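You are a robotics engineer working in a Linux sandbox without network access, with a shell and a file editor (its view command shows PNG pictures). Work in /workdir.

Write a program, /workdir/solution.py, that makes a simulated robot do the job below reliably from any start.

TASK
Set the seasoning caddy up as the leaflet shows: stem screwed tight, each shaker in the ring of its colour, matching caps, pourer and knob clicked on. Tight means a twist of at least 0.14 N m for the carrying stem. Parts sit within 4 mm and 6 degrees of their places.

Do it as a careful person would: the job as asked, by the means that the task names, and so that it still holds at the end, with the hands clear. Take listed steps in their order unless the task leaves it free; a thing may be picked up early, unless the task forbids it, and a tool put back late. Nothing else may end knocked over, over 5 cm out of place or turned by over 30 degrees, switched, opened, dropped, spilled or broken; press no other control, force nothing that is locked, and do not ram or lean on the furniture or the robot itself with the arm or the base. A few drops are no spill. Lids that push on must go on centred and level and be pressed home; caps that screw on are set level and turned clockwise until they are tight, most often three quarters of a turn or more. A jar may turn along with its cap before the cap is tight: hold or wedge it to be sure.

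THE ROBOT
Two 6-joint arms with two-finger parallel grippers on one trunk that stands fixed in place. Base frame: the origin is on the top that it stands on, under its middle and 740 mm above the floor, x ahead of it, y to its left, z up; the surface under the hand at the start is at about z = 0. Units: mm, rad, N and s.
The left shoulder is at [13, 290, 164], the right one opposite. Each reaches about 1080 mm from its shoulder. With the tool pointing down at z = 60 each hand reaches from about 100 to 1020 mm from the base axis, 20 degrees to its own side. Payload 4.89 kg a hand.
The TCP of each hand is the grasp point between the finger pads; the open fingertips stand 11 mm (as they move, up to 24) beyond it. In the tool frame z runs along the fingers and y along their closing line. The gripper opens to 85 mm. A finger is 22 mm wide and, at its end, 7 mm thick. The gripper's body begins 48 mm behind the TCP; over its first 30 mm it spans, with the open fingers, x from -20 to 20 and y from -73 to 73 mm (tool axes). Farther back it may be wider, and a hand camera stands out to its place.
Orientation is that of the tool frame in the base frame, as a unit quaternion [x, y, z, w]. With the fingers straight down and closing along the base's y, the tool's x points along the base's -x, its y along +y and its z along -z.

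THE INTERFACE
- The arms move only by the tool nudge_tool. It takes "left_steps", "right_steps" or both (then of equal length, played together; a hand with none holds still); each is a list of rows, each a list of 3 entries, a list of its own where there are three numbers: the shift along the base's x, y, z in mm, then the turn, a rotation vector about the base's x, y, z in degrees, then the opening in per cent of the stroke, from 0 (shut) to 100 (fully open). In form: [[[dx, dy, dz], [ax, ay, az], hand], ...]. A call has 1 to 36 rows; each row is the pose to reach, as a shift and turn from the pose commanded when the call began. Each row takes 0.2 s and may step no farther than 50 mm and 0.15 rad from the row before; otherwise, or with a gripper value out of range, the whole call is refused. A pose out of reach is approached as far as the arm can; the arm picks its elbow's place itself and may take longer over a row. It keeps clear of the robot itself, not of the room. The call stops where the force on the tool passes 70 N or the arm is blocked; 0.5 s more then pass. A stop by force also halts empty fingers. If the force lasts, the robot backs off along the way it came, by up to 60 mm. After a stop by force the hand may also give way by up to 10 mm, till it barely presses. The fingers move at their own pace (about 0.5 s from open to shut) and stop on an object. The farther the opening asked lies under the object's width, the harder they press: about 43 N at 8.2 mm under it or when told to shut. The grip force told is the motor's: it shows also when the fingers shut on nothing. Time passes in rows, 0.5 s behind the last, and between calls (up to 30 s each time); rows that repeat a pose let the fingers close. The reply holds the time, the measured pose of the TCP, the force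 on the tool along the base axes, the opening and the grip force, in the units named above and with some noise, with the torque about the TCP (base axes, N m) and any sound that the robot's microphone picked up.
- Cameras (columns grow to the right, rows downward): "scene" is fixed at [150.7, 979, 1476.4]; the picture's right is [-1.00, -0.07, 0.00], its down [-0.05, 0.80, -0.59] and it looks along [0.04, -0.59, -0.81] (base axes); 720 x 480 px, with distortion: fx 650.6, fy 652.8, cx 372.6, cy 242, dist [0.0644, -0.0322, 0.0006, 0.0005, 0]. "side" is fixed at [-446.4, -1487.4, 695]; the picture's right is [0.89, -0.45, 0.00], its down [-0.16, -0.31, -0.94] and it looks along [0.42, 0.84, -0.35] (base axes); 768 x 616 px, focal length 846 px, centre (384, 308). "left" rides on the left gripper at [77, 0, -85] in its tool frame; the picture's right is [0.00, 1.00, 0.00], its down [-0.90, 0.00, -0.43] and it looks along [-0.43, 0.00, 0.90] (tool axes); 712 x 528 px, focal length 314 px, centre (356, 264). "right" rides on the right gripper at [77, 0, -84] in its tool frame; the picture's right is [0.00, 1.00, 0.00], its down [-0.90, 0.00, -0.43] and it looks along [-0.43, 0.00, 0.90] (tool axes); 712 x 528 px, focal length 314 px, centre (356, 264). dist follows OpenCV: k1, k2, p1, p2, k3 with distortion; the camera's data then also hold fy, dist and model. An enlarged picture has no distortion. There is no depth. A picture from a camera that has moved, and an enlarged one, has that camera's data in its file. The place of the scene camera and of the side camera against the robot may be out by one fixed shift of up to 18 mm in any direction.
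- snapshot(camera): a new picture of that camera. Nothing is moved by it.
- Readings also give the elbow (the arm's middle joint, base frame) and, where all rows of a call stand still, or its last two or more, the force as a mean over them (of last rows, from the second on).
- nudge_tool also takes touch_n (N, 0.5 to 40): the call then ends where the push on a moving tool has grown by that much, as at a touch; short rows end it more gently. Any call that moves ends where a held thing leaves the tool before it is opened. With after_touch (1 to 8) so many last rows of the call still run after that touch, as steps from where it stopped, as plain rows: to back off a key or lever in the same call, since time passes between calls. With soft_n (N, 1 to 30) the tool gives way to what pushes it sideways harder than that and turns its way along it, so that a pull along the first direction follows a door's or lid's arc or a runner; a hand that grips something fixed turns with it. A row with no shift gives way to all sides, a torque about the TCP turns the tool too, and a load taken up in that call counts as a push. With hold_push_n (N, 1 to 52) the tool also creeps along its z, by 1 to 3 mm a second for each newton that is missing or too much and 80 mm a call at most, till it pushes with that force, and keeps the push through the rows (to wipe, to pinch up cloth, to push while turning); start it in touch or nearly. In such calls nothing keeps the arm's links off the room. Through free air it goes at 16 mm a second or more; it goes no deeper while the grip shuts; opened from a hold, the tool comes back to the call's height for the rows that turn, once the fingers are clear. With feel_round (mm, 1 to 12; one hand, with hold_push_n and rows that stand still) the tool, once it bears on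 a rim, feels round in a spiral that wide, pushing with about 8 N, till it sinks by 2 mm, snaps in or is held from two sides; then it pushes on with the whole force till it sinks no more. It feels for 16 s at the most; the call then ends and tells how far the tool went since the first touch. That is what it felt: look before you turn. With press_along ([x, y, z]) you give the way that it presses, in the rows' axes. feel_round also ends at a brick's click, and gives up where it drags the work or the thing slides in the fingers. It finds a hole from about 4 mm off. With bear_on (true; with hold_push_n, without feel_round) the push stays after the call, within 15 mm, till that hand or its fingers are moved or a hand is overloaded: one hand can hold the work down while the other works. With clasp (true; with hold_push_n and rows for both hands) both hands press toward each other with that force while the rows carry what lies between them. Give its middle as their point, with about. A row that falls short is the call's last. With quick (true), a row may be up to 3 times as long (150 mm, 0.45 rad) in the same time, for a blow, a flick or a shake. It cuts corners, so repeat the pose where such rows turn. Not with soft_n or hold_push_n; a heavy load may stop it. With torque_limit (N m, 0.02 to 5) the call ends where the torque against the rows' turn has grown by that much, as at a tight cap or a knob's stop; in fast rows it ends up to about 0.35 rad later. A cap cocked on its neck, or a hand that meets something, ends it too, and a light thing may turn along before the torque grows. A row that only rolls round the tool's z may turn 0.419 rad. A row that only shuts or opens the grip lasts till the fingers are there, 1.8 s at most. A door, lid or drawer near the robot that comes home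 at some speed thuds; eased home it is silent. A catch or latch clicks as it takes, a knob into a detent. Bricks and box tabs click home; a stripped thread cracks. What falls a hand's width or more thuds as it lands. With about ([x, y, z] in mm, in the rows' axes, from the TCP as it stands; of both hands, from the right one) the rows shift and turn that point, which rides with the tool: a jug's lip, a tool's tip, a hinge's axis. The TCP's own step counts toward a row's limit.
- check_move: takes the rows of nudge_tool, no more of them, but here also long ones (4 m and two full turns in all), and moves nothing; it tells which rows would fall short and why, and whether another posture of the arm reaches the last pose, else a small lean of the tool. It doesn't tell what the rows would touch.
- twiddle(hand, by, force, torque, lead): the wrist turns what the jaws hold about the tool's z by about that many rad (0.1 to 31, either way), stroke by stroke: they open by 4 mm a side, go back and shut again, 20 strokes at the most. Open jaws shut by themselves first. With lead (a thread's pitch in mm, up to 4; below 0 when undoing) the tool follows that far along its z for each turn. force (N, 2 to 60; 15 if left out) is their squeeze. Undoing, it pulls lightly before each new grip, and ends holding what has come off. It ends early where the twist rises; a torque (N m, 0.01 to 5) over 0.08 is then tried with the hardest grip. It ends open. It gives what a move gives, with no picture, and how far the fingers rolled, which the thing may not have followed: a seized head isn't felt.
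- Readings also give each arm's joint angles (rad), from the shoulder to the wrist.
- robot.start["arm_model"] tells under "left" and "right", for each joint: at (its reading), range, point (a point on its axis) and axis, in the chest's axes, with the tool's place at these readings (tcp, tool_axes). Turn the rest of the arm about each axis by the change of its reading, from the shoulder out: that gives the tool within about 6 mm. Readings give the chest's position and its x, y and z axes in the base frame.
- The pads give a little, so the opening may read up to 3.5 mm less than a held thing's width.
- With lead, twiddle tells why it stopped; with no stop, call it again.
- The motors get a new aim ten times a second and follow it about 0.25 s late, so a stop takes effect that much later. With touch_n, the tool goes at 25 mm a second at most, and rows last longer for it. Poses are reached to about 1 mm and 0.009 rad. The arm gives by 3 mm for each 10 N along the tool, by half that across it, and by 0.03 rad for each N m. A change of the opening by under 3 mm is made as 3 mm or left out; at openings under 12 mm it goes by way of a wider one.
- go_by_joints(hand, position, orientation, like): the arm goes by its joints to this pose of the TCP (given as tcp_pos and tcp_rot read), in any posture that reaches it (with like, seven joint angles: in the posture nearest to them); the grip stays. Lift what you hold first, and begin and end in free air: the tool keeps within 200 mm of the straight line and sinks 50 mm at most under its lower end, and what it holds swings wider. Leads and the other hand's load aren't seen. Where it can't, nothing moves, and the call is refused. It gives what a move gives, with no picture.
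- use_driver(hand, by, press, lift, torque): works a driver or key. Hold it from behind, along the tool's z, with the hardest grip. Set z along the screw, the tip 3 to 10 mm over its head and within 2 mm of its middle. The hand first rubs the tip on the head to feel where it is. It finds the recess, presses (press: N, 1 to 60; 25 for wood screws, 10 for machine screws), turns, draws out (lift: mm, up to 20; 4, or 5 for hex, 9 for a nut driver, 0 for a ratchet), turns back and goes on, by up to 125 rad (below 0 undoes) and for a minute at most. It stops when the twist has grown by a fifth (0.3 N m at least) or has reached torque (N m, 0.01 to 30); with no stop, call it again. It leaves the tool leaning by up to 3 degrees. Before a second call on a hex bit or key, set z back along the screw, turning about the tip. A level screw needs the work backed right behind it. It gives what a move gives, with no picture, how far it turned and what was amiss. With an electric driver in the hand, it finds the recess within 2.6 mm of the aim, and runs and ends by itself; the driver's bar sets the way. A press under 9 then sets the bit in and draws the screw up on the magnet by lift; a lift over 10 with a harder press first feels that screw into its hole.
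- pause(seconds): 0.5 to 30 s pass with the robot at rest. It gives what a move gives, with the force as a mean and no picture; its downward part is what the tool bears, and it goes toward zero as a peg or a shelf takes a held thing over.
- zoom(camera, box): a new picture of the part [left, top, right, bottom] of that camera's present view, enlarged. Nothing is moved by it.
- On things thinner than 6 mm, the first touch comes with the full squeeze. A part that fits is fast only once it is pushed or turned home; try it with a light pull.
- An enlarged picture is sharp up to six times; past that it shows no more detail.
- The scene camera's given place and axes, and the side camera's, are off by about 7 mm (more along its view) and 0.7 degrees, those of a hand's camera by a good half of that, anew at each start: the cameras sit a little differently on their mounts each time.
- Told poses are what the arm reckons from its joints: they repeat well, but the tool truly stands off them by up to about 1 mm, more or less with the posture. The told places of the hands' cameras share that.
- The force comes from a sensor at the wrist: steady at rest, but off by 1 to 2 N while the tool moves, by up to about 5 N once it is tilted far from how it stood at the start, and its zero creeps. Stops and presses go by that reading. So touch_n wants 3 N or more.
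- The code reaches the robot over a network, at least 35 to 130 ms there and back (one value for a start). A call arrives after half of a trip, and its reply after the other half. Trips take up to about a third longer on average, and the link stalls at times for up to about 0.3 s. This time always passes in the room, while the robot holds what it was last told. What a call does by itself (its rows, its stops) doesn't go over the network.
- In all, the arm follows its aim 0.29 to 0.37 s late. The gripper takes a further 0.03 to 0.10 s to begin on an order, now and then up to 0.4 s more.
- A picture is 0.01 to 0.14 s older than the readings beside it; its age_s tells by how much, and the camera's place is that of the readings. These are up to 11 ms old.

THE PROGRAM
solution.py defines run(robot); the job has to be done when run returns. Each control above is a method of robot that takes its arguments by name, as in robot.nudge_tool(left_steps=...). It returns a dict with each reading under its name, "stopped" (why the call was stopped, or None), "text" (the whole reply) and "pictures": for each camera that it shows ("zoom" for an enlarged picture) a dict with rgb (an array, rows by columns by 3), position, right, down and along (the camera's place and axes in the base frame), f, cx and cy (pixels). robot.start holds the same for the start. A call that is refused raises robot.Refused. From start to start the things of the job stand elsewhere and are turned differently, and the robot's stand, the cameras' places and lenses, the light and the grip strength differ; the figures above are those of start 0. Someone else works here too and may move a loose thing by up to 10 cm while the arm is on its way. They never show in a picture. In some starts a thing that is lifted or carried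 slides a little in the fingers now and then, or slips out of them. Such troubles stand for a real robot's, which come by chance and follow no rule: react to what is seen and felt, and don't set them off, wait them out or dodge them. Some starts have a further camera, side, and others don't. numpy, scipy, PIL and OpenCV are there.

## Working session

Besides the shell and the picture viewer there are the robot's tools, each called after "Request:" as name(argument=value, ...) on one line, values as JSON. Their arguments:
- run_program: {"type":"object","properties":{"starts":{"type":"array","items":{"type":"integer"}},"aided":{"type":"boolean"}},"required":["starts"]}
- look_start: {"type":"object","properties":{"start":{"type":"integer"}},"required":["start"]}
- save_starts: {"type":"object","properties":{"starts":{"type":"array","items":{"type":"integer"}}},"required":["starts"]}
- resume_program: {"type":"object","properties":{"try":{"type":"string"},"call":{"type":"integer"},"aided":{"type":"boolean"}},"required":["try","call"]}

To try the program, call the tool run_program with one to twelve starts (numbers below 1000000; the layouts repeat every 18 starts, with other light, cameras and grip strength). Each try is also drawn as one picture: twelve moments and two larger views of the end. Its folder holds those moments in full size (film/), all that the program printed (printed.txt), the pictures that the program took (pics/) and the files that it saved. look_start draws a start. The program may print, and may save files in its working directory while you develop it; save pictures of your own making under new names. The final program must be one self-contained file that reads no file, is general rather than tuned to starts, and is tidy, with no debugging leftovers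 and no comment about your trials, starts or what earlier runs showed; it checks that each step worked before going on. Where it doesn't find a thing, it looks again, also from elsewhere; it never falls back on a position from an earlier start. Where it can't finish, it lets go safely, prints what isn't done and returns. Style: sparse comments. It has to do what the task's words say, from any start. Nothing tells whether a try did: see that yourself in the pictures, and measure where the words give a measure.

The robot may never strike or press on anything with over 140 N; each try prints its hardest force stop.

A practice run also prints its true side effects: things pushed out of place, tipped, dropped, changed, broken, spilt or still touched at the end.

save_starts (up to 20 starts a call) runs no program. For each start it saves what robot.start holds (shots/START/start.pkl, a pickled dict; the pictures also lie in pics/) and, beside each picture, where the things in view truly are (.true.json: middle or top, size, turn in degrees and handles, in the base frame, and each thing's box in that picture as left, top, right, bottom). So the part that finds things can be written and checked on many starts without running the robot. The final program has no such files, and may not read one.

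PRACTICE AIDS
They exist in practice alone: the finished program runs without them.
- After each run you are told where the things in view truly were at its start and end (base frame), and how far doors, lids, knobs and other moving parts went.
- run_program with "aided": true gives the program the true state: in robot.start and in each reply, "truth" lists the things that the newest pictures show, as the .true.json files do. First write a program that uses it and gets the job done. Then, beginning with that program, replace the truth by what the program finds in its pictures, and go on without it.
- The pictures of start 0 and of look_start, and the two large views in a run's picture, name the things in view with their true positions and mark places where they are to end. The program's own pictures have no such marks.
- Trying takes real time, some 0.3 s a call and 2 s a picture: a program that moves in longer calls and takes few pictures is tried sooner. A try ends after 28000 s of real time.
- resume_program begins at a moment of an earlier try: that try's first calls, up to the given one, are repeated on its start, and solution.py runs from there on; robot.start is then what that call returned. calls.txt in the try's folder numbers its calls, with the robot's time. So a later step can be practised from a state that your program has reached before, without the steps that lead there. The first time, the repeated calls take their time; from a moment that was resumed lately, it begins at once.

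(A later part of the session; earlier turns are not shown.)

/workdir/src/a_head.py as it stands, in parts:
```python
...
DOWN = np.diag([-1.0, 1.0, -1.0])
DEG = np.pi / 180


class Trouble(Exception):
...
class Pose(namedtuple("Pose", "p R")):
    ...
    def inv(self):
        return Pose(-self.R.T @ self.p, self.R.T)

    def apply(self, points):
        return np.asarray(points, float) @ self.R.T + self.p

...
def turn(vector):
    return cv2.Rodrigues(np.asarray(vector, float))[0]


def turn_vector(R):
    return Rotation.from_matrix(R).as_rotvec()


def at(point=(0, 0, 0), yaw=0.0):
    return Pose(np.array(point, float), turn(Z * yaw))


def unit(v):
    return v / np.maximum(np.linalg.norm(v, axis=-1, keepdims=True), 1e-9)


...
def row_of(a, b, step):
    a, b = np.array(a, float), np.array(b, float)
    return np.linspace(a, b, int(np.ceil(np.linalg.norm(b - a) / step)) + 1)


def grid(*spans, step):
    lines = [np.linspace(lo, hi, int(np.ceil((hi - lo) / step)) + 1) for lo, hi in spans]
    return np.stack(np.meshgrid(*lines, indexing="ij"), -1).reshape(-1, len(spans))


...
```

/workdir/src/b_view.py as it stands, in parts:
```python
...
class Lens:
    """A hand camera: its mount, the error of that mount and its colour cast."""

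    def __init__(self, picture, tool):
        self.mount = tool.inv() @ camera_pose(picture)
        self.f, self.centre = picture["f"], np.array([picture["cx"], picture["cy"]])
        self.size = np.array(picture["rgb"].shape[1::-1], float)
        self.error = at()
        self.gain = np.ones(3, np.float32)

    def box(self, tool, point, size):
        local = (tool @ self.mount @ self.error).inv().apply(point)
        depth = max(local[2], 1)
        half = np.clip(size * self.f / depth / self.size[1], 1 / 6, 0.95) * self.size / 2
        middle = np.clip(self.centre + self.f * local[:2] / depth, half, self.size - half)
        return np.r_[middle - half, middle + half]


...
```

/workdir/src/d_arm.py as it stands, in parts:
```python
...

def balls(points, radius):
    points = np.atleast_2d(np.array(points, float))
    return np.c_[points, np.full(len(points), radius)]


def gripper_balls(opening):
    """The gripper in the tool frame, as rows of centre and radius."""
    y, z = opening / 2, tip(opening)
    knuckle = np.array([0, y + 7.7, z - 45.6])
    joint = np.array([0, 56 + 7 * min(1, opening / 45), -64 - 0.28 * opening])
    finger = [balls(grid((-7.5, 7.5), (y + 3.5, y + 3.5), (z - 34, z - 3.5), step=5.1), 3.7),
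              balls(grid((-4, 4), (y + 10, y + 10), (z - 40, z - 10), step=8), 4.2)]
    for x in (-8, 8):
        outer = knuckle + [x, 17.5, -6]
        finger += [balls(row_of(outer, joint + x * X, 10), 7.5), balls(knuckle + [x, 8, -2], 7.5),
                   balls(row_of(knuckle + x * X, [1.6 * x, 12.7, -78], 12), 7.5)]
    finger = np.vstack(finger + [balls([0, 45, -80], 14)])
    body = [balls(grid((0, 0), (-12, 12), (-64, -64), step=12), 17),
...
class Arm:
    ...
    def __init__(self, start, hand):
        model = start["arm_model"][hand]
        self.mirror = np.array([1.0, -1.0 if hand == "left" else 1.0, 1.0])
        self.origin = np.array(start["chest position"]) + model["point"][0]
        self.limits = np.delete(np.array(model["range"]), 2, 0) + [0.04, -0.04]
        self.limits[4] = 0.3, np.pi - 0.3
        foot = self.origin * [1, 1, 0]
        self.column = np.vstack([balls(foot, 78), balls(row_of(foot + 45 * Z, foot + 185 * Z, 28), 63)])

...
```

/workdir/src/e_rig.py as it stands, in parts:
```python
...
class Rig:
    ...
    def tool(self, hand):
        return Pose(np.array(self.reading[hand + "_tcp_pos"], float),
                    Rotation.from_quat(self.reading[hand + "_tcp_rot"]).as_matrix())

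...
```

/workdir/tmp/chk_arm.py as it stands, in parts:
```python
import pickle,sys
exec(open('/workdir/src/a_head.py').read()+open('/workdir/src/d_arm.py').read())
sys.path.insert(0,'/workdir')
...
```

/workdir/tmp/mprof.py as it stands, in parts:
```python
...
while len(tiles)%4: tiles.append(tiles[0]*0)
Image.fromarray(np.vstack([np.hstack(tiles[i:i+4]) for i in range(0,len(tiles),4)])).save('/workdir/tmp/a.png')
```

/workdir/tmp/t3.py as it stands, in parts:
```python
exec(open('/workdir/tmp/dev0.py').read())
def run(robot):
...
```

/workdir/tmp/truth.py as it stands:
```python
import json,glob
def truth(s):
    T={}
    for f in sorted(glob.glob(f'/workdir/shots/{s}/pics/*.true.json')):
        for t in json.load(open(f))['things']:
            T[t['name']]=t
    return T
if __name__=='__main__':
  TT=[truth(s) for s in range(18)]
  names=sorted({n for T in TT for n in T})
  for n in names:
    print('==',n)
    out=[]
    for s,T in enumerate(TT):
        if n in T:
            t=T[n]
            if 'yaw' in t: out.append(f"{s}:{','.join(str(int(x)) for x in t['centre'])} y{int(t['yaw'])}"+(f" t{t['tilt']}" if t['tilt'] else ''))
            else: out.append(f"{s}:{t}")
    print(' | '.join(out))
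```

Request:
run_program(starts=[27,28,29,30,31,32,33,34,35])

```text
start 27: the program ran to its end; ended at 42 s after 28 calls; force stops 0; side effects: none; picture: runs/010_start27/film.png
truly, at the start (base frame, mm): caddy block middle [262.0, -7.0, 22.0], turned -39.0 degrees; paprika shaker middle [314.0, 236.0, 45.0], turned -96.0 degrees; pepper shaker middle [481.0, 90.0, 37.0], turned 115.0 degrees; garlic shaker middle [318.0, 316.0, 45.0], turned -96.0 degrees; salt shaker middle [204.0, 250.0, 45.0], turned 43.0 degrees; oil cruet middle [589.0, 285.0, 55.0], turned 89.0 degrees; measuring scoop middle [364.0, 416.0, 21.0], turned 94.0 degrees; red cap middle [234.0, -316.0, 16.0], turned -171.0 degrees; black cap middle [491.0, -237.0, 12.0], turned -156.0 degrees; yellow cap middle [634.0, -319.0, 8.0], turned 46.0 degrees; blue cap middle [371.0, -308.0, 16.0], turned 78.0 degrees; oil pourer middle [479.0, -110.0, 11.0], turned -9.0 degrees; carrying stem middle [423.0, -220.0, 70.0], turned -90.0 degrees; wooden knob middle [177.0, -228.0, 17.0], turned 112.0 degrees; caddy leaflet middle [646.0, 2.0, 133.0], turned -86.0 degrees; teal t-shirt middle [613.0, 508.0, 11.0], its own corners (two of the hem, then the upper outer ends) [[567.0, 665.0, 9.0], [659.0, 665.0, 10.0], [713.0, 563.0, 10.0], [512.0, 563.0, 10.0]], the middle of its top edge [613.0, 691.0, 2.0], 28% lying open
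truly, at the end (base frame, mm): caddy block middle [262.0, -7.0, 22.0], turned -39.0 degrees; paprika shaker middle [314.0, 236.0, 45.0], turned -96.0 degrees; pepper shaker middle [481.0, 90.0, 37.0], turned 115.0 degrees; garlic shaker middle [318.0, 316.0, 45.0], turned -96.0 degrees; salt shaker middle [204.0, 250.0, 45.0], turned 43.0 degrees; oil cruet middle [589.0, 285.0, 55.0], turned 89.0 degrees; measuring scoop middle [364.0, 416.0, 21.0], turned 94.0 degrees; red cap middle [234.0, -316.0, 16.0], turned -171.0 degrees; black cap middle [491.0, -237.0, 12.0], turned -156.0 degrees; yellow cap middle [634.0, -319.0, 8.0], turned 46.0 degrees; blue cap middle [371.0, -308.0, 16.0], turned 78.0 degrees; oil pourer middle [479.0, -110.0, 11.0], turned -9.0 degrees; carrying stem middle [423.0, -220.0, 70.0], turned -90.0 degrees; wooden knob middle [177.0, -228.0, 17.0], turned 112.0 degrees; towel middle [404.0, -531.0, 21.0], its own corners [[264.0, -512.0, 1.0], [397.0, -594.0, 3.0], [503.0, -447.0, 1.0], [388.0, -587.0, 21.0]], 20% lying open; cap board middle [353.0, -300.0, 13.0], turned -90.0 degrees

start 28: the program ran to its end; ended at 39 s after 28 calls; force stops 0; side effects: none; picture: runs/010_start28/film.png
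truly, at the start (base frame, mm): caddy block middle [280.0, -71.0, 22.0], turned 174.0 degrees; paprika shaker middle [293.0, 147.0, 45.0], turned -169.0 degrees; pepper shaker middle [131.0, 297.0, 22.0], turned -89.0 degrees; garlic shaker middle [318.0, 225.0, 45.0], turned -90.0 degrees; oil cruet middle [431.0, 288.0, 63.0], turned 92.0 degrees; measuring scoop middle [348.0, 443.0, 16.0], turned 24.0 degrees; red cap middle [235.0, -462.0, 16.0], turned -86.0 degrees; black cap middle [85.0, -242.0, 8.0], turned 45.0 degrees; yellow cap middle [359.0, -473.0, 16.0], turned -178.0 degrees; blue cap middle [333.0, -370.0, 16.0], turned -90.0 degrees; oil pourer middle [379.0, -313.0, 19.0], turned 51.0 degrees; carrying stem middle [423.0, -320.0, 70.0], turned -90.0 degrees; wooden knob middle [548.0, -337.0, 17.0], turned -46.0 degrees; caddy leaflet middle [653.0, -44.0, 133.0], turned -87.0 degrees; cap board middle [353.0, -400.0, 13.0], turned -90.0 degrees; shaker board middle [323.0, 225.0, 4.0], turned -90.0 degrees
truly, at the end (base frame, mm): caddy block middle [280.0, -71.0, 22.0], turned 174.0 degrees; paprika shaker middle [293.0, 147.0, 45.0], turned -169.0 degrees; pepper shaker middle [131.0, 297.0, 22.0], turned -89.0 degrees; garlic shaker middle [318.0, 225.0, 45.0], turned -90.0 degrees; salt shaker middle [69.0, 138.0, 37.0], turned -119.0 degrees; oil cruet middle [431.0, 288.0, 63.0], turned 92.0 degrees; measuring scoop middle [348.0, 443.0, 16.0], turned 24.0 degrees; red cap middle [235.0, -462.0, 16.0], turned -86.0 degrees; black cap middle [85.0, -242.0, 8.0], turned 45.0 degrees; yellow cap middle [359.0, -473.0, 16.0], turned -178.0 degrees; blue cap middle [333.0, -370.0, 16.0], turned -90.0 degrees; oil pourer middle [379.0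, -313.0, 19.0], turned 51.0 degrees; carrying stem middle [423.0, -320.0, 70.0], turned -90.0 degrees; wooden knob middle [548.0, -337.0, 17.0], turned -46.0 degrees; cap board middle [353.0, -400.0, 13.0], turned -90.0 degrees; shaker board middle [323.0, 225.0, 4.0], turned -90.0 degrees

start 29: the program ran to its end; ended at 40 s after 28 calls; force stops 0; side effects: none; picture: runs/010_start29/film.png
truly, at the start (base frame, mm): caddy block middle [240.0, -24.0, 22.0], turned -79.0 degrees; paprika shaker middle [229.0, 197.0, 45.0], turned -135.0 degrees; pepper shaker middle [288.0, 443.0, 37.0], turned 138.0 degrees; garlic shaker middle [268.0, 275.0, 45.0], turned -90.0 degrees; salt shaker middle [86.0, 211.0, 22.0], turned 99.0 degrees; oil cruet middle [390.0, 86.0, 55.0], turned 7.0 degrees; measuring scoop middle [172.0, 366.0, 21.0], turned 93.0 degrees; red cap middle [189.0, -381.0, 16.0], turned 154.0 degrees; black cap middle [430.0, -106.0, 8.0], turned 110.0 degrees; yellow cap middle [549.0, -337.0, 8.0], turned 74.0 degrees; blue cap middle [283.0, -320.0, 16.0], turned -90.0 degrees; oil pourer middle [243.0, -229.0, 19.0], turned 15.0 degrees; carrying stem middle [373.0, -270.0, 70.0], turned -90.0 degrees; wooden knob middle [58.0, -241.0, 17.0], turned -170.0 degrees; teal t-shirt middle [563.0, 458.0, 11.0], its own corners (two of the hem, then the upper outer ends) [[517.0, 615.0, 9.0], [609.0, 615.0, 10.0], [663.0, 513.0, 10.0], [462.0, 513.0, 10.0]], the middle of its top edge [563.0, 641.0, 2.0], 28% lying open; caddy leaflet middle [589.0, 8.0, 133.0], turned -95.0 degrees
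truly, at the end (base frame, mm): caddy block middle [240.0, -24.0, 22.0], turned -79.0 degrees; paprika shaker middle [229.0, 197.0, 45.0], turned -135.0 degrees; pepper shaker middle [288.0, 443.0, 37.0], turned 138.0 degrees; garlic shaker middle [268.0, 275.0, 45.0], turned -90.0 degrees; salt shaker middle [86.0, 211.0, 22.0], turned 99.0 degrees; oil cruet middle [390.0, 86.0, 55.0], turned 7.0 degrees; measuring scoop middle [172.0, 366.0, 21.0], turned 93.0 degrees; red cap middle [189.0, -381.0, 16.0], turned 154.0 degrees; black cap middle [430.0, -106.0, 8.0], turned 110.0 degrees; yellow cap middle [549.0, -337.0, 8.0], turned 74.0 degrees; blue cap middle [283.0, -320.0, 16.0], turned -90.0 degrees; oil pourer middle [243.0, -229.0, 19.0], turned 15.0 degrees; carrying stem middle [373.0, -270.0, 70.0], turned -90.0 degrees; wooden knob middle [58.0, -241.0, 17.0], turned -170.0 degrees; cap board middle [303.0, -350.0, 13.0], turned -90.0 degrees; towel middle [354.0, -581.0, 21.0], its own corners [[214.0, -562.0, 1.0], [347.0, -644.0, 3.0], [453.0, -497.0, 1.0], [338.0, -637.0, 21.0]], 20% lying open

start 30: the program ran to its end; ended at 39 s after 28 calls; force stops 0; side effects: none; picture: runs/010_start30/film.png
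truly, at the start (base frame, mm): caddy block middle [297.0, -92.0, 22.0], turned -98.0 degrees; paprika shaker middle [338.0, 137.0, 45.0], turned -88.0 degrees; pepper shaker middle [331.0, 335.0, 45.0], turned -92.0 degrees; garlic shaker middle [331.0, 217.0, 45.0], turned -88.0 degrees; salt shaker middle [152.0, 91.0, 22.0], turned 96.0 degrees; oil cruet middle [125.0, 269.0, 23.0], turned -94.0 degrees; measuring scoop middle [252.0, 411.0, 16.0], turned -25.0 degrees; red cap middle [204.0, -418.0, 8.0], turned -6.0 degrees; black cap middle [448.0, -441.0, 16.0], turned -68.0 degrees; yellow cap middle [96.0, -255.0, 8.0], turned 29.0 degrees; blue cap middle [366.0, -391.0, 16.0], turned 8.0 degrees; oil pourer middle [442.0, -192.0, 11.0], turned -116.0 degrees; carrying stem middle [423.0, -320.0, 70.0], turned -90.0 degrees; wooden knob middle [251.0, -487.0, 25.0], turned 125.0 degrees; caddy leaflet middle [621.0, -53.0, 133.0], turned -84.0 degrees; cap board middle [353.0, -400.0, 13.0], turned -90.0 degrees
truly, at the end (base frame, mm): caddy block middle [297.0, -92.0, 22.0], turned -98.0 degrees; paprika shaker middle [338.0, 137.0, 45.0], turned -88.0 degrees; pepper shaker middle [331.0, 335.0, 45.0], turned -92.0 degrees; garlic shaker middle [331.0, 217.0, 45.0], turned -88.0 degrees; salt shaker middle [152.0, 91.0, 22.0], turned 96.0 degrees; oil cruet middle [125.0, 269.0, 23.0], turned -94.0 degrees; measuring scoop middle [252.0, 411.0, 16.0], turned -25.0 degrees; red cap middle [204.0, -418.0, 8.0], turned -6.0 degrees; black cap middle [448.0, -441.0, 16.0], turned -68.0 degrees; yellow cap middle [96.0, -255.0, 8.0], turned 29.0 degrees; blue cap middle [366.0, -391.0, 16.0], turned 8.0 degrees; oil pourer middle [442.0, -192.0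, 11.0], turned -116.0 degrees; carrying stem middle [423.0, -320.0, 70.0], turned -90.0 degrees; wooden knob middle [251.0, -487.0, 25.0], turned 125.0 degrees; cap board middle [353.0, -400.0, 13.0], turned -90.0 degrees; shaker board middle [336.0, 217.0, 4.0], turned -88.0 degrees

start 31: the program ran to its end; ended at 39 s after 28 calls; force stops 0; side effects: none; picture: runs/010_start31/film.png
truly, at the start (base frame, mm): caddy block middle [312.0, -12.0, 22.0], turned -91.0 degrees; paprika shaker middle [323.0, 195.0, 45.0], turned -90.0 degrees; pepper shaker middle [368.0, 471.0, 37.0], turned -174.0 degrees; garlic shaker middle [278.0, 284.0, 45.0], turned -29.0 degrees; salt shaker middle [243.0, 200.0, 45.0], turned -90.0 degrees; oil cruet middle [458.0, 48.0, 55.0], turned -103.0 degrees; measuring scoop middle [424.0, 271.0, 24.0], turned -107.0 degrees; red cap middle [208.0, -332.0, 16.0], turned 76.0 degrees; black cap middle [250.0, -242.0, 16.0], turned -41.0 degrees; yellow cap middle [441.0, -410.0, 14.0], turned -28.0 degrees; blue cap middle [303.0, -354.0, 16.0], turned -144.0 degrees; oil pourer middle [433.0, -287.0, 19.0], turned 154.0 degrees; carrying stem middle [382.0, -269.0, 70.0], turned -90.0 degrees; wooden knob middle [459.0, -116.0, 17.0], turned -167.0 degrees; caddy leaflet middle [609.0, -73.0, 133.0], turned -89.0 degrees; shaker board middle [323.0, 275.0, 4.0], turned -90.0 degrees
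truly, at the end (base frame, mm): caddy block middle [312.0, -12.0, 22.0], turned -91.0 degrees; paprika shaker middle [323.0, 195.0, 45.0], turned -90.0 degrees; pepper shaker middle [368.0, 471.0, 37.0], turned -174.0 degrees; garlic shaker middle [278.0, 284.0, 45.0], turned -29.0 degrees; salt shaker middle [243.0, 200.0, 45.0], turned -90.0 degrees; oil cruet middle [458.0, 48.0, 55.0], turned -103.0 degrees; measuring scoop middle [424.0, 271.0, 24.0], turned -107.0 degrees; red cap middle [208.0, -332.0, 16.0], turned 76.0 degrees; black cap middle [250.0, -242.0, 16.0], turned -41.0 degrees; yellow cap middle [441.0, -410.0, 14.0], turned -28.0 degrees; blue cap middle [303.0, -354.0, 16.0], turned -144.0 degrees; oil pourer middle [433.0, -287.0, 19.0], turned 154.0 degrees; carrying stem middle [382.0, -269.0, 70.0], turned -90.0 degrees; wooden knob middle [459.0, -116.0, 17.0], turned -167.0 degrees; cap board middle [312.0, -349.0, 13.0], turned -90.0 degrees; towel middle [404.0, -581.0, 21.0], its own corners [[264.0, -562.0, 1.0], [397.0, -644.0, 3.0], [503.0, -497.0, 1.0], [388.0, -637.0, 22.0]], 21% lying open

start 32: the program ran to its end; ended at 40 s after 28 calls; force stops 0; side effects: none; picture: runs/010_start32/film.png
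truly, at the start (base frame, mm): caddy block middle [278.0, -14.0, 22.0], turned 19.0 degrees; paprika shaker middle [143.0, 192.0, 37.0], turned -39.0 degrees; pepper shaker middle [421.0, 393.0, 45.0], turned -166.0 degrees; garlic shaker middle [333.0, 282.0, 45.0], turned -87.0 degrees; salt shaker middle [323.0, 209.0, 45.0], turned 128.0 degrees; oil cruet middle [533.0, 111.0, 24.0], turned -176.0 degrees; measuring scoop middle [301.0, 395.0, 20.0], turned -92.0 degrees; red cap middle [229.0, -378.0, 15.0], turned 48.0 degrees; black cap middle [541.0, -302.0, 8.0], turned 177.0 degrees; yellow cap middle [270.0, -266.0, 16.0], turned -105.0 degrees; blue cap middle [358.0, -340.0, 16.0], turned 116.0 degrees; oil pourer middle [303.0, -418.0, 19.0], turned 56.0 degrees; carrying stem middle [423.0, -270.0, 70.0], turned -90.0 degrees; wooden knob middle [575.0, -377.0, 17.0], turned -131.0 degrees; caddy leaflet middle [636.0, -1.0, 133.0], turned -97.0 degrees; teal t-shirt middle [613.0, 458.0, 11.0], its own corners (two of the hem, then the upper outer ends) [[567.0, 615.0, 9.0], [659.0, 615.0, 10.0], [713.0, 513.0, 10.0], [512.0, 513.0, 10.0]], the middle of its top edge [613.0, 641.0, 2.0], 28% lying open
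truly, at the end (base frame, mm): caddy block middle [278.0, -14.0, 22.0], turned 19.0 degrees; paprika shaker middle [143.0, 192.0, 37.0], turned -39.0 degrees; pepper shaker middle [421.0, 393.0, 45.0], turned -166.0 degrees; garlic shaker middle [333.0, 282.0, 45.0], turned -87.0 degrees; salt shaker middle [323.0, 209.0, 45.0], turned 128.0 degrees; oil cruet middle [533.0, 111.0, 24.0], turned -176.0 degrees; measuring scoop middle [301.0, 395.0, 20.0], turned -92.0 degrees; red cap middle [229.0, -378.0, 15.0], turned 48.0 degrees; black cap middle [541.0, -302.0, 8.0], turned 177.0 degrees; yellow cap middle [270.0, -266.0, 16.0], turned -105.0 degrees; blue cap middle [358.0, -340.0, 16.0], turned 116.0 degrees; oil pourer middle [303.0, -418.0, 19.0], turned 56.0 degrees; carrying stem middle [423.0, -270.0, 70.0], turned -90.0 degrees; wooden knob middle [575.0, -377.0, 17.0], turned -131.0 degrees; cap board middle [353.0, -350.0, 13.0], turned -90.0 degrees; shaker board middle [338.0, 283.0, 4.0], turned -87.0 degrees

start 33: the program ran to its end; ended at 39 s after 28 calls; force stops 0; side effects: none; picture: runs/010_start33/film.png
truly, at the start (base frame, mm): caddy block middle [269.0, -81.0, 22.0], turned -96.0 degrees; paprika shaker middle [318.0, 139.0, 45.0], turned -88.0 degrees; pepper shaker middle [441.0, 38.0, 37.0], turned 149.0 degrees; garlic shaker middle [355.0, 244.0, 45.0], turned -148.0 degrees; salt shaker middle [239.0, 153.0, 45.0], turned 79.0 degrees; oil cruet middle [509.0, 158.0, 42.0], turned 56.0 degrees; measuring scoop middle [351.0, 346.0, 20.0], turned -43.0 degrees; red cap middle [243.0, -454.0, 16.0], turned 26.0 degrees; black cap middle [413.0, -214.0, 8.0], turned 67.0 degrees; yellow cap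 middle [225.0, -334.0, 14.0], turned 48.0 degrees; blue cap middle [366.0, -359.0, 16.0], turned -94.0 degrees; oil pourer middle [298.0, -343.0, 19.0], turned -30.0 degrees; carrying stem middle [423.0, -320.0, 70.0], turned -90.0 degrees; wooden knob middle [544.0, -409.0, 17.0], turned -2.0 degrees; caddy leaflet middle [624.0, -39.0, 133.0], turned -93.0 degrees; shaker board middle [315.0, 219.0, 4.0], turned -88.0 degrees
truly, at the end (base frame, mm): caddy block middle [269.0, -81.0, 22.0], turned -96.0 degrees; paprika shaker middle [318.0, 139.0, 45.0], turned -88.0 degrees; pepper shaker middle [441.0, 38.0, 37.0], turned 149.0 degrees; garlic shaker middle [355.0, 244.0, 45.0], turned -148.0 degrees; salt shaker middle [239.0, 153.0, 45.0], turned 79.0 degrees; oil cruet middle [509.0, 158.0, 42.0], turned 56.0 degrees; measuring scoop middle [351.0, 346.0, 20.0], turned -43.0 degrees; red cap middle [243.0, -454.0, 16.0], turned 26.0 degrees; black cap middle [413.0, -214.0, 8.0], turned 67.0 degrees; yellow cap middle [225.0, -334.0, 14.0], turned 48.0 degrees; blue cap middle [366.0, -359.0, 16.0], turned -94.0 degrees; oil pourer middle [298.0, -343.0, 19.0], turned -30.0 degrees; carrying stem middle [423.0, -320.0, 70.0], turned -90.0 degrees; wooden knob middle [544.0, -409.0, 17.0], turned -2.0 degrees; cap board middle [353.0, -400.0, 13.0], turned -90.0 degrees; shaker board middle [315.0, 219.0, 4.0], turned -88.0 degrees

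start 34: the program ran to its end; ended at 40 s after 28 calls; force stops 0; side effects: none; picture: runs/010_start34/film.png
truly, at the start (base frame, mm): caddy block middle [302.0, -67.0, 22.0], turned -89.0 degrees; paprika shaker middle [329.0, 156.0, 45.0], turned -85.0 degrees; pepper shaker middle [219.0, 299.0, 45.0], turned 108.0 degrees; garlic shaker middle [317.0, 235.0, 45.0], turned -85.0 degrees; salt shaker middle [213.0, 155.0, 45.0], turned -9.0 degrees; oil cruet middle [400.0, 176.0, 63.0], turned -108.0 degrees; measuring scoop middle [341.0, 435.0, 16.0], turned -24.0 degrees; red cap middle [191.0, -403.0, 8.0], turned -35.0 degrees; black cap middle [143.0, -266.0, 8.0], turned -70.0 degrees; yellow cap middle [376.0, -486.0, 16.0], turned 79.0 degrees; blue cap middle [395.0, -381.0, 16.0], turned -11.0 degrees; oil pourer middle [176.0, -505.0, 10.0], turned 29.0 degrees; carrying stem middle [423.0, -320.0, 70.0], turned -90.0 degrees; wooden knob middle [553.0, -415.0, 17.0], turned 87.0 degrees; cap board middle [353.0, -400.0, 13.0], turned -90.0 degrees; caddy leaflet middle [619.0, -121.0, 133.0], turned -90.0 degrees
truly, at the end (base frame, mm): caddy block middle [302.0, -67.0, 22.0], turned -89.0 degrees; paprika shaker middle [329.0, 156.0, 45.0], turned -85.0 degrees; pepper shaker middle [219.0, 299.0, 45.0], turned 108.0 degrees; garlic shaker middle [317.0, 235.0, 45.0], turned -85.0 degrees; salt shaker middle [213.0, 155.0, 45.0], turned -9.0 degrees; oil cruet middle [400.0, 176.0, 63.0], turned -108.0 degrees; measuring scoop middle [341.0, 435.0, 16.0], turned -24.0 degrees; red cap middle [191.0, -403.0, 8.0], turned -35.0 degrees; black cap middle [143.0, -266.0, 8.0], turned -70.0 degrees; yellow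 cap middle [376.0, -486.0, 16.0], turned 79.0 degrees; blue cap middle [395.0, -381.0, 16.0], turned -11.0 degrees; oil pourer middle [176.0, -505.0, 10.0], turned 29.0 degrees; carrying stem middle [423.0, -320.0, 70.0], turned -90.0 degrees; wooden knob middle [553.0, -415.0, 17.0], turned 87.0 degrees; cap board middle [353.0, -400.0, 13.0], turned -90.0 degrees; shaker board middle [322.0, 236.0, 4.0], turned -85.0 degrees

start 35: the program ran to its end; ended at 41 s after 28 calls; force stops 0; side effects: none; picture: runs/010_start35/film.png
truly, at the start (base frame, mm): caddy block middle [318.0, 5.0, 22.0], turned -92.0 degrees; paprika shaker middle [331.0, 249.0, 45.0], turned -88.0 degrees; pepper shaker middle [418.0, 420.0, 45.0], turned -29.0 degrees; garlic shaker middle [324.0, 329.0, 45.0], turned -88.0 degrees; salt shaker middle [250.0, 239.0, 45.0], turned -50.0 degrees; oil cruet middle [402.0, 270.0, 63.0], turned 45.0 degrees; measuring scoop middle [212.0, 361.0, 24.0], turned -81.0 degrees; red cap middle [286.0, -346.0, 16.0], turned 171.0 degrees; black cap middle [250.0, -263.0, 16.0], turned -176.0 degrees; yellow cap middle [469.0, -384.0, 14.0], turned 92.0 degrees; blue cap middle [316.0, -270.0, 16.0], turned -87.0 degrees; oil pourer middle [296.0, -403.0, 19.0], turned 51.0 degrees; carrying stem middle [404.0, -215.0, 70.0], turned -87.0 degrees; wooden knob middle [312.0, -190.0, 25.0], turned -104.0 degrees; caddy leaflet middle [636.0, 53.0, 133.0], turned -96.0 degrees; cap board middle [338.0, -299.0, 13.0], turned -87.0 degrees
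truly, at the end (base frame, mm): caddy block middle [318.0, 5.0, 22.0], turned -92.0 degrees; paprika shaker middle [331.0, 249.0, 45.0], turned -88.0 degrees; pepper shaker middle [418.0, 420.0, 45.0], turned -29.0 degrees; garlic shaker middle [324.0, 329.0, 45.0], turned -88.0 degrees; salt shaker middle [250.0, 239.0, 45.0], turned -50.0 degrees; oil cruet middle [402.0, 270.0, 63.0], turned 45.0 degrees; measuring scoop middle [212.0, 361.0, 24.0], turned -81.0 degrees; red cap middle [286.0, -346.0, 16.0], turned 171.0 degrees; black cap middle [250.0, -263.0, 16.0], turned -176.0 degrees; yellow cap middle [469.0, -384.0, 14.0], turned 92.0 degrees; blue cap middle [316.0, -270.0, 16.0], turned -87.0 degrees; oil pourer middle [296.0, -403.0, 19.0], turned 51.0 degrees; carrying stem middle [404.0, -215.0, 70.0], turned -87.0 degrees; wooden knob middle [312.0, -190.0, 25.0], turned -104.0 degrees; towel middle [404.0, -531.0, 21.0], its own corners [[264.0, -512.0, 1.0], [397.0, -594.0, 3.0], [503.0, -447.0, 1.0], [388.0, -587.0, 22.0]], 21% lying open; shaker board middle [329.0, 329.0, 4.0], turned -88.0 degrees
```

```bash
cd /workdir
python - <<'E'
import re
s=open('src/a_head.py').read()
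s=s.rstrip()+'''


def balls(points, radius):
    points = np.atleast_2d(np.array(points, float))
    return np.c_[points, np.full(len(points), radius)]


def moved(pose, some):
    return np.c_[pose.apply(some[:, :3]), some[:, 3]]


def gap(a, b):
    return (cdist(a[:, :3], b[:, :3]) - a[:, 3:] - b[:, 3]).min()


'''
open('src/a_head.py','w').write(s)
s=open('src/d_arm.py').read()
s=re.sub(r'CAMERA_AT.*\nCAMERA_AXES.*\n','',s)
for f in ('balls','moved','gap'):
    s=re.sub(r'def %s\(.*\n(    .*\n)+\n\n'%f,'',s)
open('src/d_arm.py','w').write(s)
E
git init -q . 2>/dev/null; printf 'runs\nshots\ntmp/*.png\ntmp/*.pkl\nstart0\npics\n__pycache__\n' > .gitignore
mv src/b_view.py src/c_view.py
cat > src/b_shapes.py <<'E'
# ---------------------------------------------------------------- shapes

def circle(radius, z, centre=(0, 0), step=2.5):
    """Rows of point and tangent round a level circle."""
    a = np.linspace(0, 2 * np.pi, max(8, int(2 * np.pi * radius / step)), endpoint=False)
    cos, sin = np.cos(a), np.sin(a)
    return np.c_[centre[0] + radius * cos, centre[1] + radius * sin, z + 0 * a, -sin, cos, 0 * a]


def stroke(a, b, step=2.5):
    """Rows of point and tangent along a straight edge."""
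    points = row_of(a, b, step)
    return np.c_[(points[1:] + points[:-1]) / 2, np.tile(unit(points[-1] - points[0]), (len(points) - 1, 1))]


class Lathe:
    """A solid of revolution about an upright axis, given by corners (height, radius)."""

    def __init__(self, *corners, centre=(0, 0)):
        self.corners, self.centre = np.array(corners, float), np.array([*centre, 0.0])
        self.heights = self.corners[:, 0] + 1e-4 * np.arange(len(corners))
        self.edges = np.vstack([circle(r, z, centre) for z, r in corners])
        slopes = [(a, b) for a, b in zip(self.corners, self.corners[1:]) if b[0] - a[0] > 2.5]
        self.flanks = np.vstack([stroke([a[1], 0, a[0]], [b[1], 0, b[0]]) for a, b in slopes])

    def radius(self, z):
        return np.interp(z, self.heights, self.corners[:, 1], left=0, right=0)

    def contains(self, points):
        x, y, z = np.moveaxis(points - self.centre, -1, 0)
        return x * x + y * y < np.maximum(self.radius(z) - 0.15, 0) ** 2

    def outline(self, eye):
        x, y, z = eye - self.centre
        r, _, height, dr, _, dz = self.flanks.T
        cos = np.tile((r + dr / dz * (z - height)) / max(np.hypot(x, y), 1e-6), 2)
        a = np.arctan2(y, x) + np.repeat([1, -1], len(r)) * np.arccos(np.clip(cos, -1, 1))
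        r, _, height, dr, _, dz = np.tile(self.flanks, (2, 1)).T
        rims = np.c_[self.centre + np.c_[r * np.cos(a), r * np.sin(a), height], dr * np.cos(a), dr * np.sin(a), dz]
        return np.vstack([self.edges, rims[np.abs(cos) < 1]])

    def skin(self, step):
        """Rows of point and outward normal."""
        path = [(self.corners[0, 0], 0), *self.corners, (self.corners[-1, 0], 0)]
        rows = []
        for a, b in zip(path, path[1:]):
            for r, _, z, dr, _, dz in stroke([a[1], 0, a[0]], [b[1], 0, b[0]], step):
                ring = circle(r, z, self.centre, step)
                rows.append(np.c_[ring[:, :3], dz * ring[:, 4], -dz * ring[:, 3], np.full(len(ring), -dr)])
        return np.vstack(rows)

    def filling(self):
        low, high = self.corners[[0, -1], 0]
        rows = []
        for z in row_of([low + 4], [high - 4], 6)[:, 0]:
            r = self.radius(z)
            size = min(r, z - low, high - z)
            middle = circle(r - size, z, self.centre, 1.5 * size)[:, :3] if r > size else self.centre + z * Z
            rows.append(balls(middle, size))
        return np.vstack(rows)


class Slab:
    """A box between two corners."""

    def __init__(self, low, high):
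        self.low, self.high = np.array(low, float), np.array(high, float)
        corners = np.array(list(itertools.product(*zip(low, high))), float)
        step = max(2.5, np.max(self.high - self.low) / 50)
        self.edges = np.vstack([stroke(a, b, step) for a, b in itertools.combinations(corners, 2)
                                if np.count_nonzero(a - b) == 1])

    def contains(self, points):
        return np.all((points > self.low + 0.02) & (points < self.high - 0.02), -1)

    def outline(self, eye):
        return self.edges

    def skin(self, step):
        rows = []
        for axis, (side, sign) in itertools.product(range(3), ((self.low, -1), (self.high, 1))):
            spans = [(side[i], side[i]) if i == axis else (self.low[i], self.high[i]) for i in range(3)]
            points = grid(*spans, step=step)
            rows.append(np.c_[points, np.tile(sign * np.eye(3)[axis], (len(points), 1))])
        return np.vstack(rows)

    def filling(self):
        size = np.min(self.high - self.low) / 2
        return balls(grid(*zip(self.low + size, self.high - size), step=max(1.5 * size, 4)), size)


class Shape:
    """Solids, edges drawn on them, and `paint`: (colour, lowest z, highest z) or (colour, rows of skin)."""

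    def __init__(self, *solids, marks=(), paint=()):
        self.solids = solids
        self.marks = np.vstack([np.zeros((0, 6)), *marks])
        self.skin = np.vstack([solid.skin(4.0) for solid in solids])
        low, high = self.skin[:, :3].min(0), self.skin[:, :3].max(0)
        self.middle, self.size, self.top = (low + high) / 2, np.max(high - low), high[2]
        self.round = len(solids) == 1 and isinstance(solids[0], Lathe)
        self.paint = []
        for colour, *where in paint:
            z = self.skin[:, 2]
            rows = where[0] if len(where) == 1 else self.skin[(z >= where[0]) & (z <= where[1])]
            self.paint.append((colour, rows[np.random.default_rng(0).permutation(len(rows))[:160]]))

    @cached_property
    def balls(self):
        return np.vstack([solid.filling() for solid in self.solids])

    def in_sight(self, rows, eye):
        rays = rows[:, None, :3] + np.geomspace(1.0, 100, 12)[:, None] * unit(eye - rows[:, :3])[:, None]
        return rows[~np.any([solid.contains(rays).any(1) for solid in self.solids], 0)]

    def outline(self, eye):
        """Rows of point and tangent along the edges that show from `eye`."""
        return self.in_sight(np.vstack([self.marks] + [solid.outline(eye) for solid in self.solids]), eye)

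    def patches(self, eye):
        """For each painted colour, the points that face `eye`."""
        return [(colour, rows[(unit(eye - rows[:, :3]) * rows[:, 3:]).sum(1) > 0.3, :3]) for colour, rows in self.paint]


def level(points):
    """Rows of skin that face up."""
    return np.c_[points[:, :3], np.tile(Z, (len(points), 1))]


DECK, FLOOR = 30.0, 12.0
RINGS = {"red": (-116, 40), "black": (-48, 40), "yellow": (-116, -28), "blue": (-48, -28)}
STUD, CRUET_WELL, CUP_WELL, FOOT_WELL = (12, 20), (98, 30), (40, -42), (118, -42)

BLOCK = Shape(Slab((-150, -75, 0), (150, 75, DECK)), Lathe((32, 3), (43, 3), (44, 2), centre=STUD),
              marks=[circle(28.9, DECK, ring, 4) for ring in RINGS.values()]
              + [circle(26.05, DECK, CRUET_WELL, 4), circle(17.15, DECK, CUP_WELL, 4),
                 circle(7.13, DECK, FOOT_WELL), circle(9, 32, STUD)],
              paint=[(colour, level(circle(26.5, DECK, ring))) for colour, ring in RINGS.items()])
STEM = Shape(Lathe((0, 8), (87, 8), (87, 12.3), (111.5, 12.3), (112, 5), (122.5, 5), (124, 3.5)),
             paint=[("grey", 0, 124)])
KNOB = Shape(Lathe((0, 12), (12, 12), (19, 19), (28, 19), (34, 12)), paint=[("brown", 0, 34)])
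CRUET = Shape(Lathe((0, 23), (2, 25), (72, 25), (82, 21.5), (91, 12), (110, 12)), marks=[circle(8.3, 110)],
              paint=[("green", 0, 110)])
POURER = Shape(Lathe((0, 4.4), (4, 6.3), (16, 6.3), (16, 10.5), (27.5, 10.5), (28, 4.6), (54, 2)),
               paint=[("black", 1, 15), ("grey", 17, 54)])
SCOOP = Shape(Lathe((0.5, 15.5), (1.5, 16), (31.5, 16)), Slab((15, -6, 20), (86, 6, 29)),
              Lathe((0, 6), (20, 6), centre=(78, 0)), marks=[circle(13, 32)], paint=[("grey", 0, 32)])


def cap_shape(colour):
    return Shape(Lathe((0, 22), (14.5, 22), (16, 20.5)), paint=[(colour, 0, 16)])


def shaker_shape(colour):
    return Shape(Lathe((0, 20), (2, 22), (58, 22), (62, 18), (72, 18), (74, 16)),
                 marks=[circle(22, 28.4), circle(22, 50.4)], paint=[(colour, 30, 49), ("white", 63, 74)])


E
cat > src/c_view.py <<'E'
# ---------------------------------------------------------------- pictures

def camera_pose(picture):
    axes = np.array([picture["right"], picture["down"], picture["along"]], float).T
    return Pose(np.array(picture["position"], float), Rotation.from_matrix(axes).as_matrix())


def screened(eye, points, screens):
    """Which points are hidden from `eye` by some balls."""
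    rays, centres = (points - eye).astype(np.float32), (screens[:, :3] - eye).astype(np.float32)
    far = np.linalg.norm(rays, axis=1, keepdims=True)
    along = rays / far @ centres.T
    inside = along ** 2 - (centres ** 2).sum(1) + screens[:, 3].astype(np.float32) ** 2
    return ((inside > 0) & (along > 0) & (along < far)).any(1)


class Lens:
    """A hand camera: its mount, the error of that mount and its colour cast."""

    def __init__(self, picture, tool):
        self.mount = tool.inv() @ camera_pose(picture)
        self.f, self.centre = picture["f"], np.array([picture["cx"], picture["cy"]])
        self.size = np.array(picture["rgb"].shape[1::-1], float)
        self.error = at()
        self.gain = np.ones(3, np.float32)

    def box(self, tool, point, size):
        local = (tool @ self.mount @ self.error).inv().apply(point)
        depth = max(local[2], 1)
        half = np.clip(size * self.f / depth / self.size[1], 1 / 6, 0.95) * self.size / 2
        middle = np.clip(self.centre + self.f * local[:2] / depth, half, self.size - half)
        return np.r_[middle - half, middle + half]


class View:
    """One picture; `blind` are the robot's balls and `depth` is the distance to what it looks at."""

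    def __init__(self, picture, lens, blind, depth):
        self.told, self.lens, self.f = camera_pose(picture), lens, picture["f"]
        self.centre = np.array([picture["cx"], picture["cy"]]) - 0.5
        self.image = cv2.GaussianBlur(np.asarray(picture["rgb"], np.uint8), (0, 0), 0.8)
        self.size = np.array(self.image.shape[1::-1])
        self.cell = max(2.0, 1.5 * self.f / depth)
        corners = self.rays(np.array([[0, 0], [1, 0], [1, 1], [0, 1]]) * self.size)
        inward = unit(np.cross(corners, np.roll(corners, -1, 0)))
        self.blind = blind[((blind[:, :3] - self.pose.p) @ inward.T).min(1) > -blind[:, 3] - 10]

    @property
    def pose(self):
        return self.told @ self.lens.error

    def rays(self, pixels):
        return np.c_[(pixels - self.centre) / self.f, np.ones(len(pixels))] @ self.pose.R.T

    def pixels(self, points):
        local = self.pose.inv().apply(points)
        return self.centre + self.f * local[..., :2] / np.maximum(local[..., 2:], 1e-3)

    def frames(self, points, margin=4):
        pixels = self.pixels(points)
        return np.all((pixels > margin) & (pixels < self.size - 1 - margin), -1)

    def sees(self, points, screens=NO_BALLS):
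        seen = self.frames(points)
        seen[seen] = ~screened(self.pose.p, points[seen], np.vstack([self.blind, screens]))
        return seen

    def sample(self, pixels):
        pixels = np.asarray(pixels, np.float32)
        return cv2.remap(self.image, pixels[..., 0], pixels[..., 1], cv2.INTER_LINEAR,
                         borderMode=cv2.BORDER_REPLICATE).astype(np.float32)

    def edges(self, points, tangents, reach):
        """Finds an edge within `reach` mm of each point. Gives the direction and distance to it,
        the mm that a pixel spans there, and how clear an edge it is (0 to 1)."""
        normals = unit(np.cross(points - self.pose.p, tangents))
        pixels, ahead, beside = self.pixels(points + 0.1 * np.array([0 * points, tangents, normals]))
        along = unit(ahead - pixels)
        across = along[:, ::-1] * [1, -1]
        span = 0.1 / ((beside - pixels) * across).sum(1)
        reach = max(reach / np.median(np.abs(span)), 1.5)
        steps = np.arange(-int(reach) - 3, int(reach) + 4)
        lines = pixels[:, None] + steps[:, None] * across[:, None]
        before, middle, after = (self.sample(lines + k * along[:, None]) for k in (-1.5, 0, 1.5))
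        strip = (before + middle + after) / 3
        slope = np.linalg.norm(strip[:, 2:] - strip[:, :-2], axis=2) / 2
        skew = np.linalg.norm(after - before, axis=2)[:, 2:-2] / 3
        a, b, c = slope[:, :-2], slope[:, 1:-1], slope[:, 2:]
        clear = ((b >= a) & (b > c)) * b ** 2 / (b ** 2 + 4 * skew ** 2 + 9)
        offsets = steps[2:-2] + 0.5 * (a - c) / np.minimum(a - 2 * b + c, -1e-3)
        best = (clear * b ** 0.25 * np.exp(-(steps[2:-2] / reach) ** 2)).argmax(1)
        pick = np.arange(len(points)), best
        return normals, offsets[pick] * span, np.abs(span), clear[pick]


E
python - <<'E'
s=open('/workdir/src/a_head.py').read()
s=s.replace("DEG = np.pi / 180\n","DEG = np.pi / 180\nNO_BALLS = np.zeros((0, 4))\n")
open('/workdir/src/a_head.py','w').write(s)
E
cat > src/c_w_fit.py <<'E'
# ---------------------------------------------------------------- fitting shapes to pictures

FREE = np.array([8, 8, 8, 0.2, 0.2, 0.2])
FLAT = np.array([8, 8, 0.01, 1e-4, 1e-4, 0.2])


class Match:
    """A shape that is looked for in some views. `screens` may hide it; nothing shows below `floor`."""

    def __init__(self, shape, views, screens=NO_BALLS, floor=-np.inf):
        self.shape, self.views, self.screens, self.floor = shape, views, screens, floor

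    def outlines(self, pose):
        for view in self.views:
            rows = self.shape.outline(pose.inv().apply(view.pose.p))
            points, tangents = pose.apply(rows[:, :3]), rows[:, 3:] @ pose.R.T
            seen = view.sees(points, self.screens) & (points[:, 2] > self.floor)
            if seen.sum() > 5:
                yield view, points[seen], tangents[seen]

    def evidence(self, pose, reach):
        found = [(points, *view.edges(points, tangents, reach)) for view, points, tangents in self.outlines(pose)]
        return [np.concatenate(column) for column in zip(*found)]

    def refine(self, pose, reaches=(4, 3, 2, 1.5, 1, 0.7), slack=FREE, axes=np.eye(3)):
        """Draws the outline onto the edges. `slack` is how freely it shifts along and turns about `axes`."""
        travelled = np.zeros(6)
        for reach in reaches:
            evidence = self.evidence(pose, reach)
            if not evidence:
                break
            points, normals, misses, spans, clear = evidence
            middle = pose.apply(self.shape.middle)
            J = np.c_[normals @ axes, np.cross(points - middle, normals) @ axes]
            noise = np.hypot(reach / 4, 0.5 * spans)
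            step = np.zeros(6)
            for widen in (2, 1, 1):
                weights = clear / (widen ** 2 * noise ** 2 + (misses - J @ step) ** 2) / 4
                step = np.linalg.solve(J.T * weights @ J + np.diag(slack ** -2.0),
                                       J.T * weights @ misses - travelled * slack ** -2.0)
            travelled += step
            R = turn(axes @ step[3:])
            pose = Pose(middle + axes @ step[:3] + R @ (pose.p - middle), R @ pose.R)
        return pose

    def support(self, pose):
        """The share of the outline that lies on clear edges."""
        evidence = self.evidence(pose, 1.0)
        if not evidence:
            return 0.0
        _, _, misses, spans, clear = evidence
        return (clear * np.exp(-(misses / np.hypot(0.7, spans)) ** 2)).sum() / (len(clear) + 20)


E
cat > tmp/env.py <<'E'
import pickle,sys,glob,time,os
os.environ.setdefault('OMP_NUM_THREADS','1'); os.environ.setdefault('OPENBLAS_NUM_THREADS','1')
sys.path.insert(0,'/workdir/tmp')
for _f in sorted(glob.glob('/workdir/src/*.py')): exec(compile(open(_f).read(),_f,'exec'))
from truth import truth
from PIL import Image
np.set_printoptions(precision=2,suppress=True,linewidth=170)
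def survey(s):
    D=pickle.load(open(glob.glob(f'/workdir/runs/0[01][06]_start{s}/shots.pkl')[0],'rb'))
    class R: start=D['start']
    rig=Rig(R)
    views=[View(v['picture'],rig.lenses[v['hand']],v['blind'],520) for v in D['views']]
    for v,d in zip(views,D['views']): v.hand=d['hand']
    return rig,views
def draw(view,shape,pose,im=None,col=(255,0,255),k=1):
    im=view.image.copy() if im is None else im
    rows=shape.outline(pose.inv().apply(view.pose.p)); P=pose.apply(rows[:,:3]); P=P[view.sees(P)]
    for u in view.pixels(P): cv2.circle(im,(int((u[0]+.5)*k*4-2),int((u[1]+.5)*k*4-2)),3,col,-1,cv2.LINE_AA,2)
    return im
def crop(view,shape,pose,n=260):
    c=pose.apply(shape.middle); u=view.pixels(c); d=np.linalg.norm(c-view.pose.p); half=shape.size*.8*view.f/d; k=n/2/half
    M=np.array([[k,0,n/2-k*u[0]],[0,k,n/2-k*u[1]]]); im=cv2.warpAffine(view.image,M,(n,n),flags=cv2.INTER_CUBIC)
    rows=shape.outline(pose.inv().apply(view.pose.p)); P=pose.apply(rows[:,:3]); P=P[view.sees(P)]
    for q in (view.pixels(P)-u)*k+n/2: cv2.circle(im,(int(q[0]*4),int(q[1]*4)),3,(255,0,255),-1,cv2.LINE_AA,2)
    return im
def label(im,t):
    cv2.putText(im,t,(3,13),0,.45,(0,0,0),3); cv2.putText(im,t,(3,13),0,.45,(255,255,0),1); return im
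def sheet(ims,cols,out='/workdir/tmp/a.png',w=None):
    ims=list(ims)
    while len(ims)%cols: ims.append(ims[0]*0)
    im=Image.fromarray(np.vstack([np.hstack(ims[i:i+cols]) for i in range(0,len(ims),cols)]))
    if w: im=im.resize((w,int(im.height*w/im.width)),Image.LANCZOS)
    im.save(out)
E
cat > tmp/s1.py <<'E'
exec(open('/workdir/tmp/env.py').read())
# measure the scoop
s=5
x=pickle.load(open(f'/workdir/tmp/cal{s}.pkl','rb'))
class L: pass
def lens(c): l=L(); l.error=Pose(c[:3],turn(c[3:]*1e-3)); return l
S=pickle.load(open(f'/workdir/runs/004_start{s}/shots.pkl','rb'))
V=[View(z,lens(x[:6] if z['hand']=='left' else x[6:12]),NO_BALLS,250) for z in S if z['tag']=='measuring scoop']
t=truth(s)['measuring scoop']; y=t['yaw']*DEG
P=at(np.array(t['centre'])-[35*np.cos(y),35*np.sin(y),16],y)
def mk(lo,hi,w,x1): return Shape(Lathe((0.5, 15.5), (1.5, 16), (31.5, 16)), Slab((15, -w, lo), (x1, w, hi)),Lathe((0, 6), (lo, 6), centre=(78, 0)), marks=[circle(13, 32)])
res=[]
for lo,hi,w in itertools.product((20,22,24),(29,30,31,32),(5.5,6,6.5,7)):
    m=Match(mk(lo,hi,w,86),V); Q=m.refine(P,(2,1.5,1,.7,.5)); res.append((m.support(Q),lo,hi,w,Q))
res.sort(key=lambda r:-r[0])
for r in res[:8]: print(np.array(r[:4]),r[4].p-P.p,np.degrees(turn_vector(r[4].R@P.R.T)))
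r=res[0]; sh=mk(*r[1:4],86)
sheet([crop(v,sh,r[4],530) for v in V],3)
E
time python tmp/s1.py
```

```text
[ 0.71 22.   30.    6.5 ] [ 0.32 -0.59  0.47] [ 0.41 -0.14  0.58]
[ 0.71 22.   31.    6.5 ] [ 0.25 -0.75  0.15] [ 0.1  -0.03  0.71]
[ 0.7 22.  31.   6. ] [ 0.16 -0.78 -0.04] [-0.14  0.65  0.21]
[ 0.7 20.  30.   6. ] [ 0.32 -0.53  0.48] [ 0.52 -0.01  0.09]
[ 0.7 22.  32.   6. ] [ 0.2  -1.02 -0.25] [-0.7   0.51  0.21]
[ 0.69 20.   30.    5.5 ] [ 0.43 -0.37  0.51] [ 0.85 -0.39  0.42]
[ 0.69 22.   32.    5.5 ] [ 0.24 -0.72  0.17] [0.09 0.02 0.52]
[ 0.69 20.   31.    5.5 ] [ 0.43 -0.43  0.44] [ 0.71 -0.41  0.45]
real	0m3.629s
user	0m3.271s
sys	0m0.199s
```

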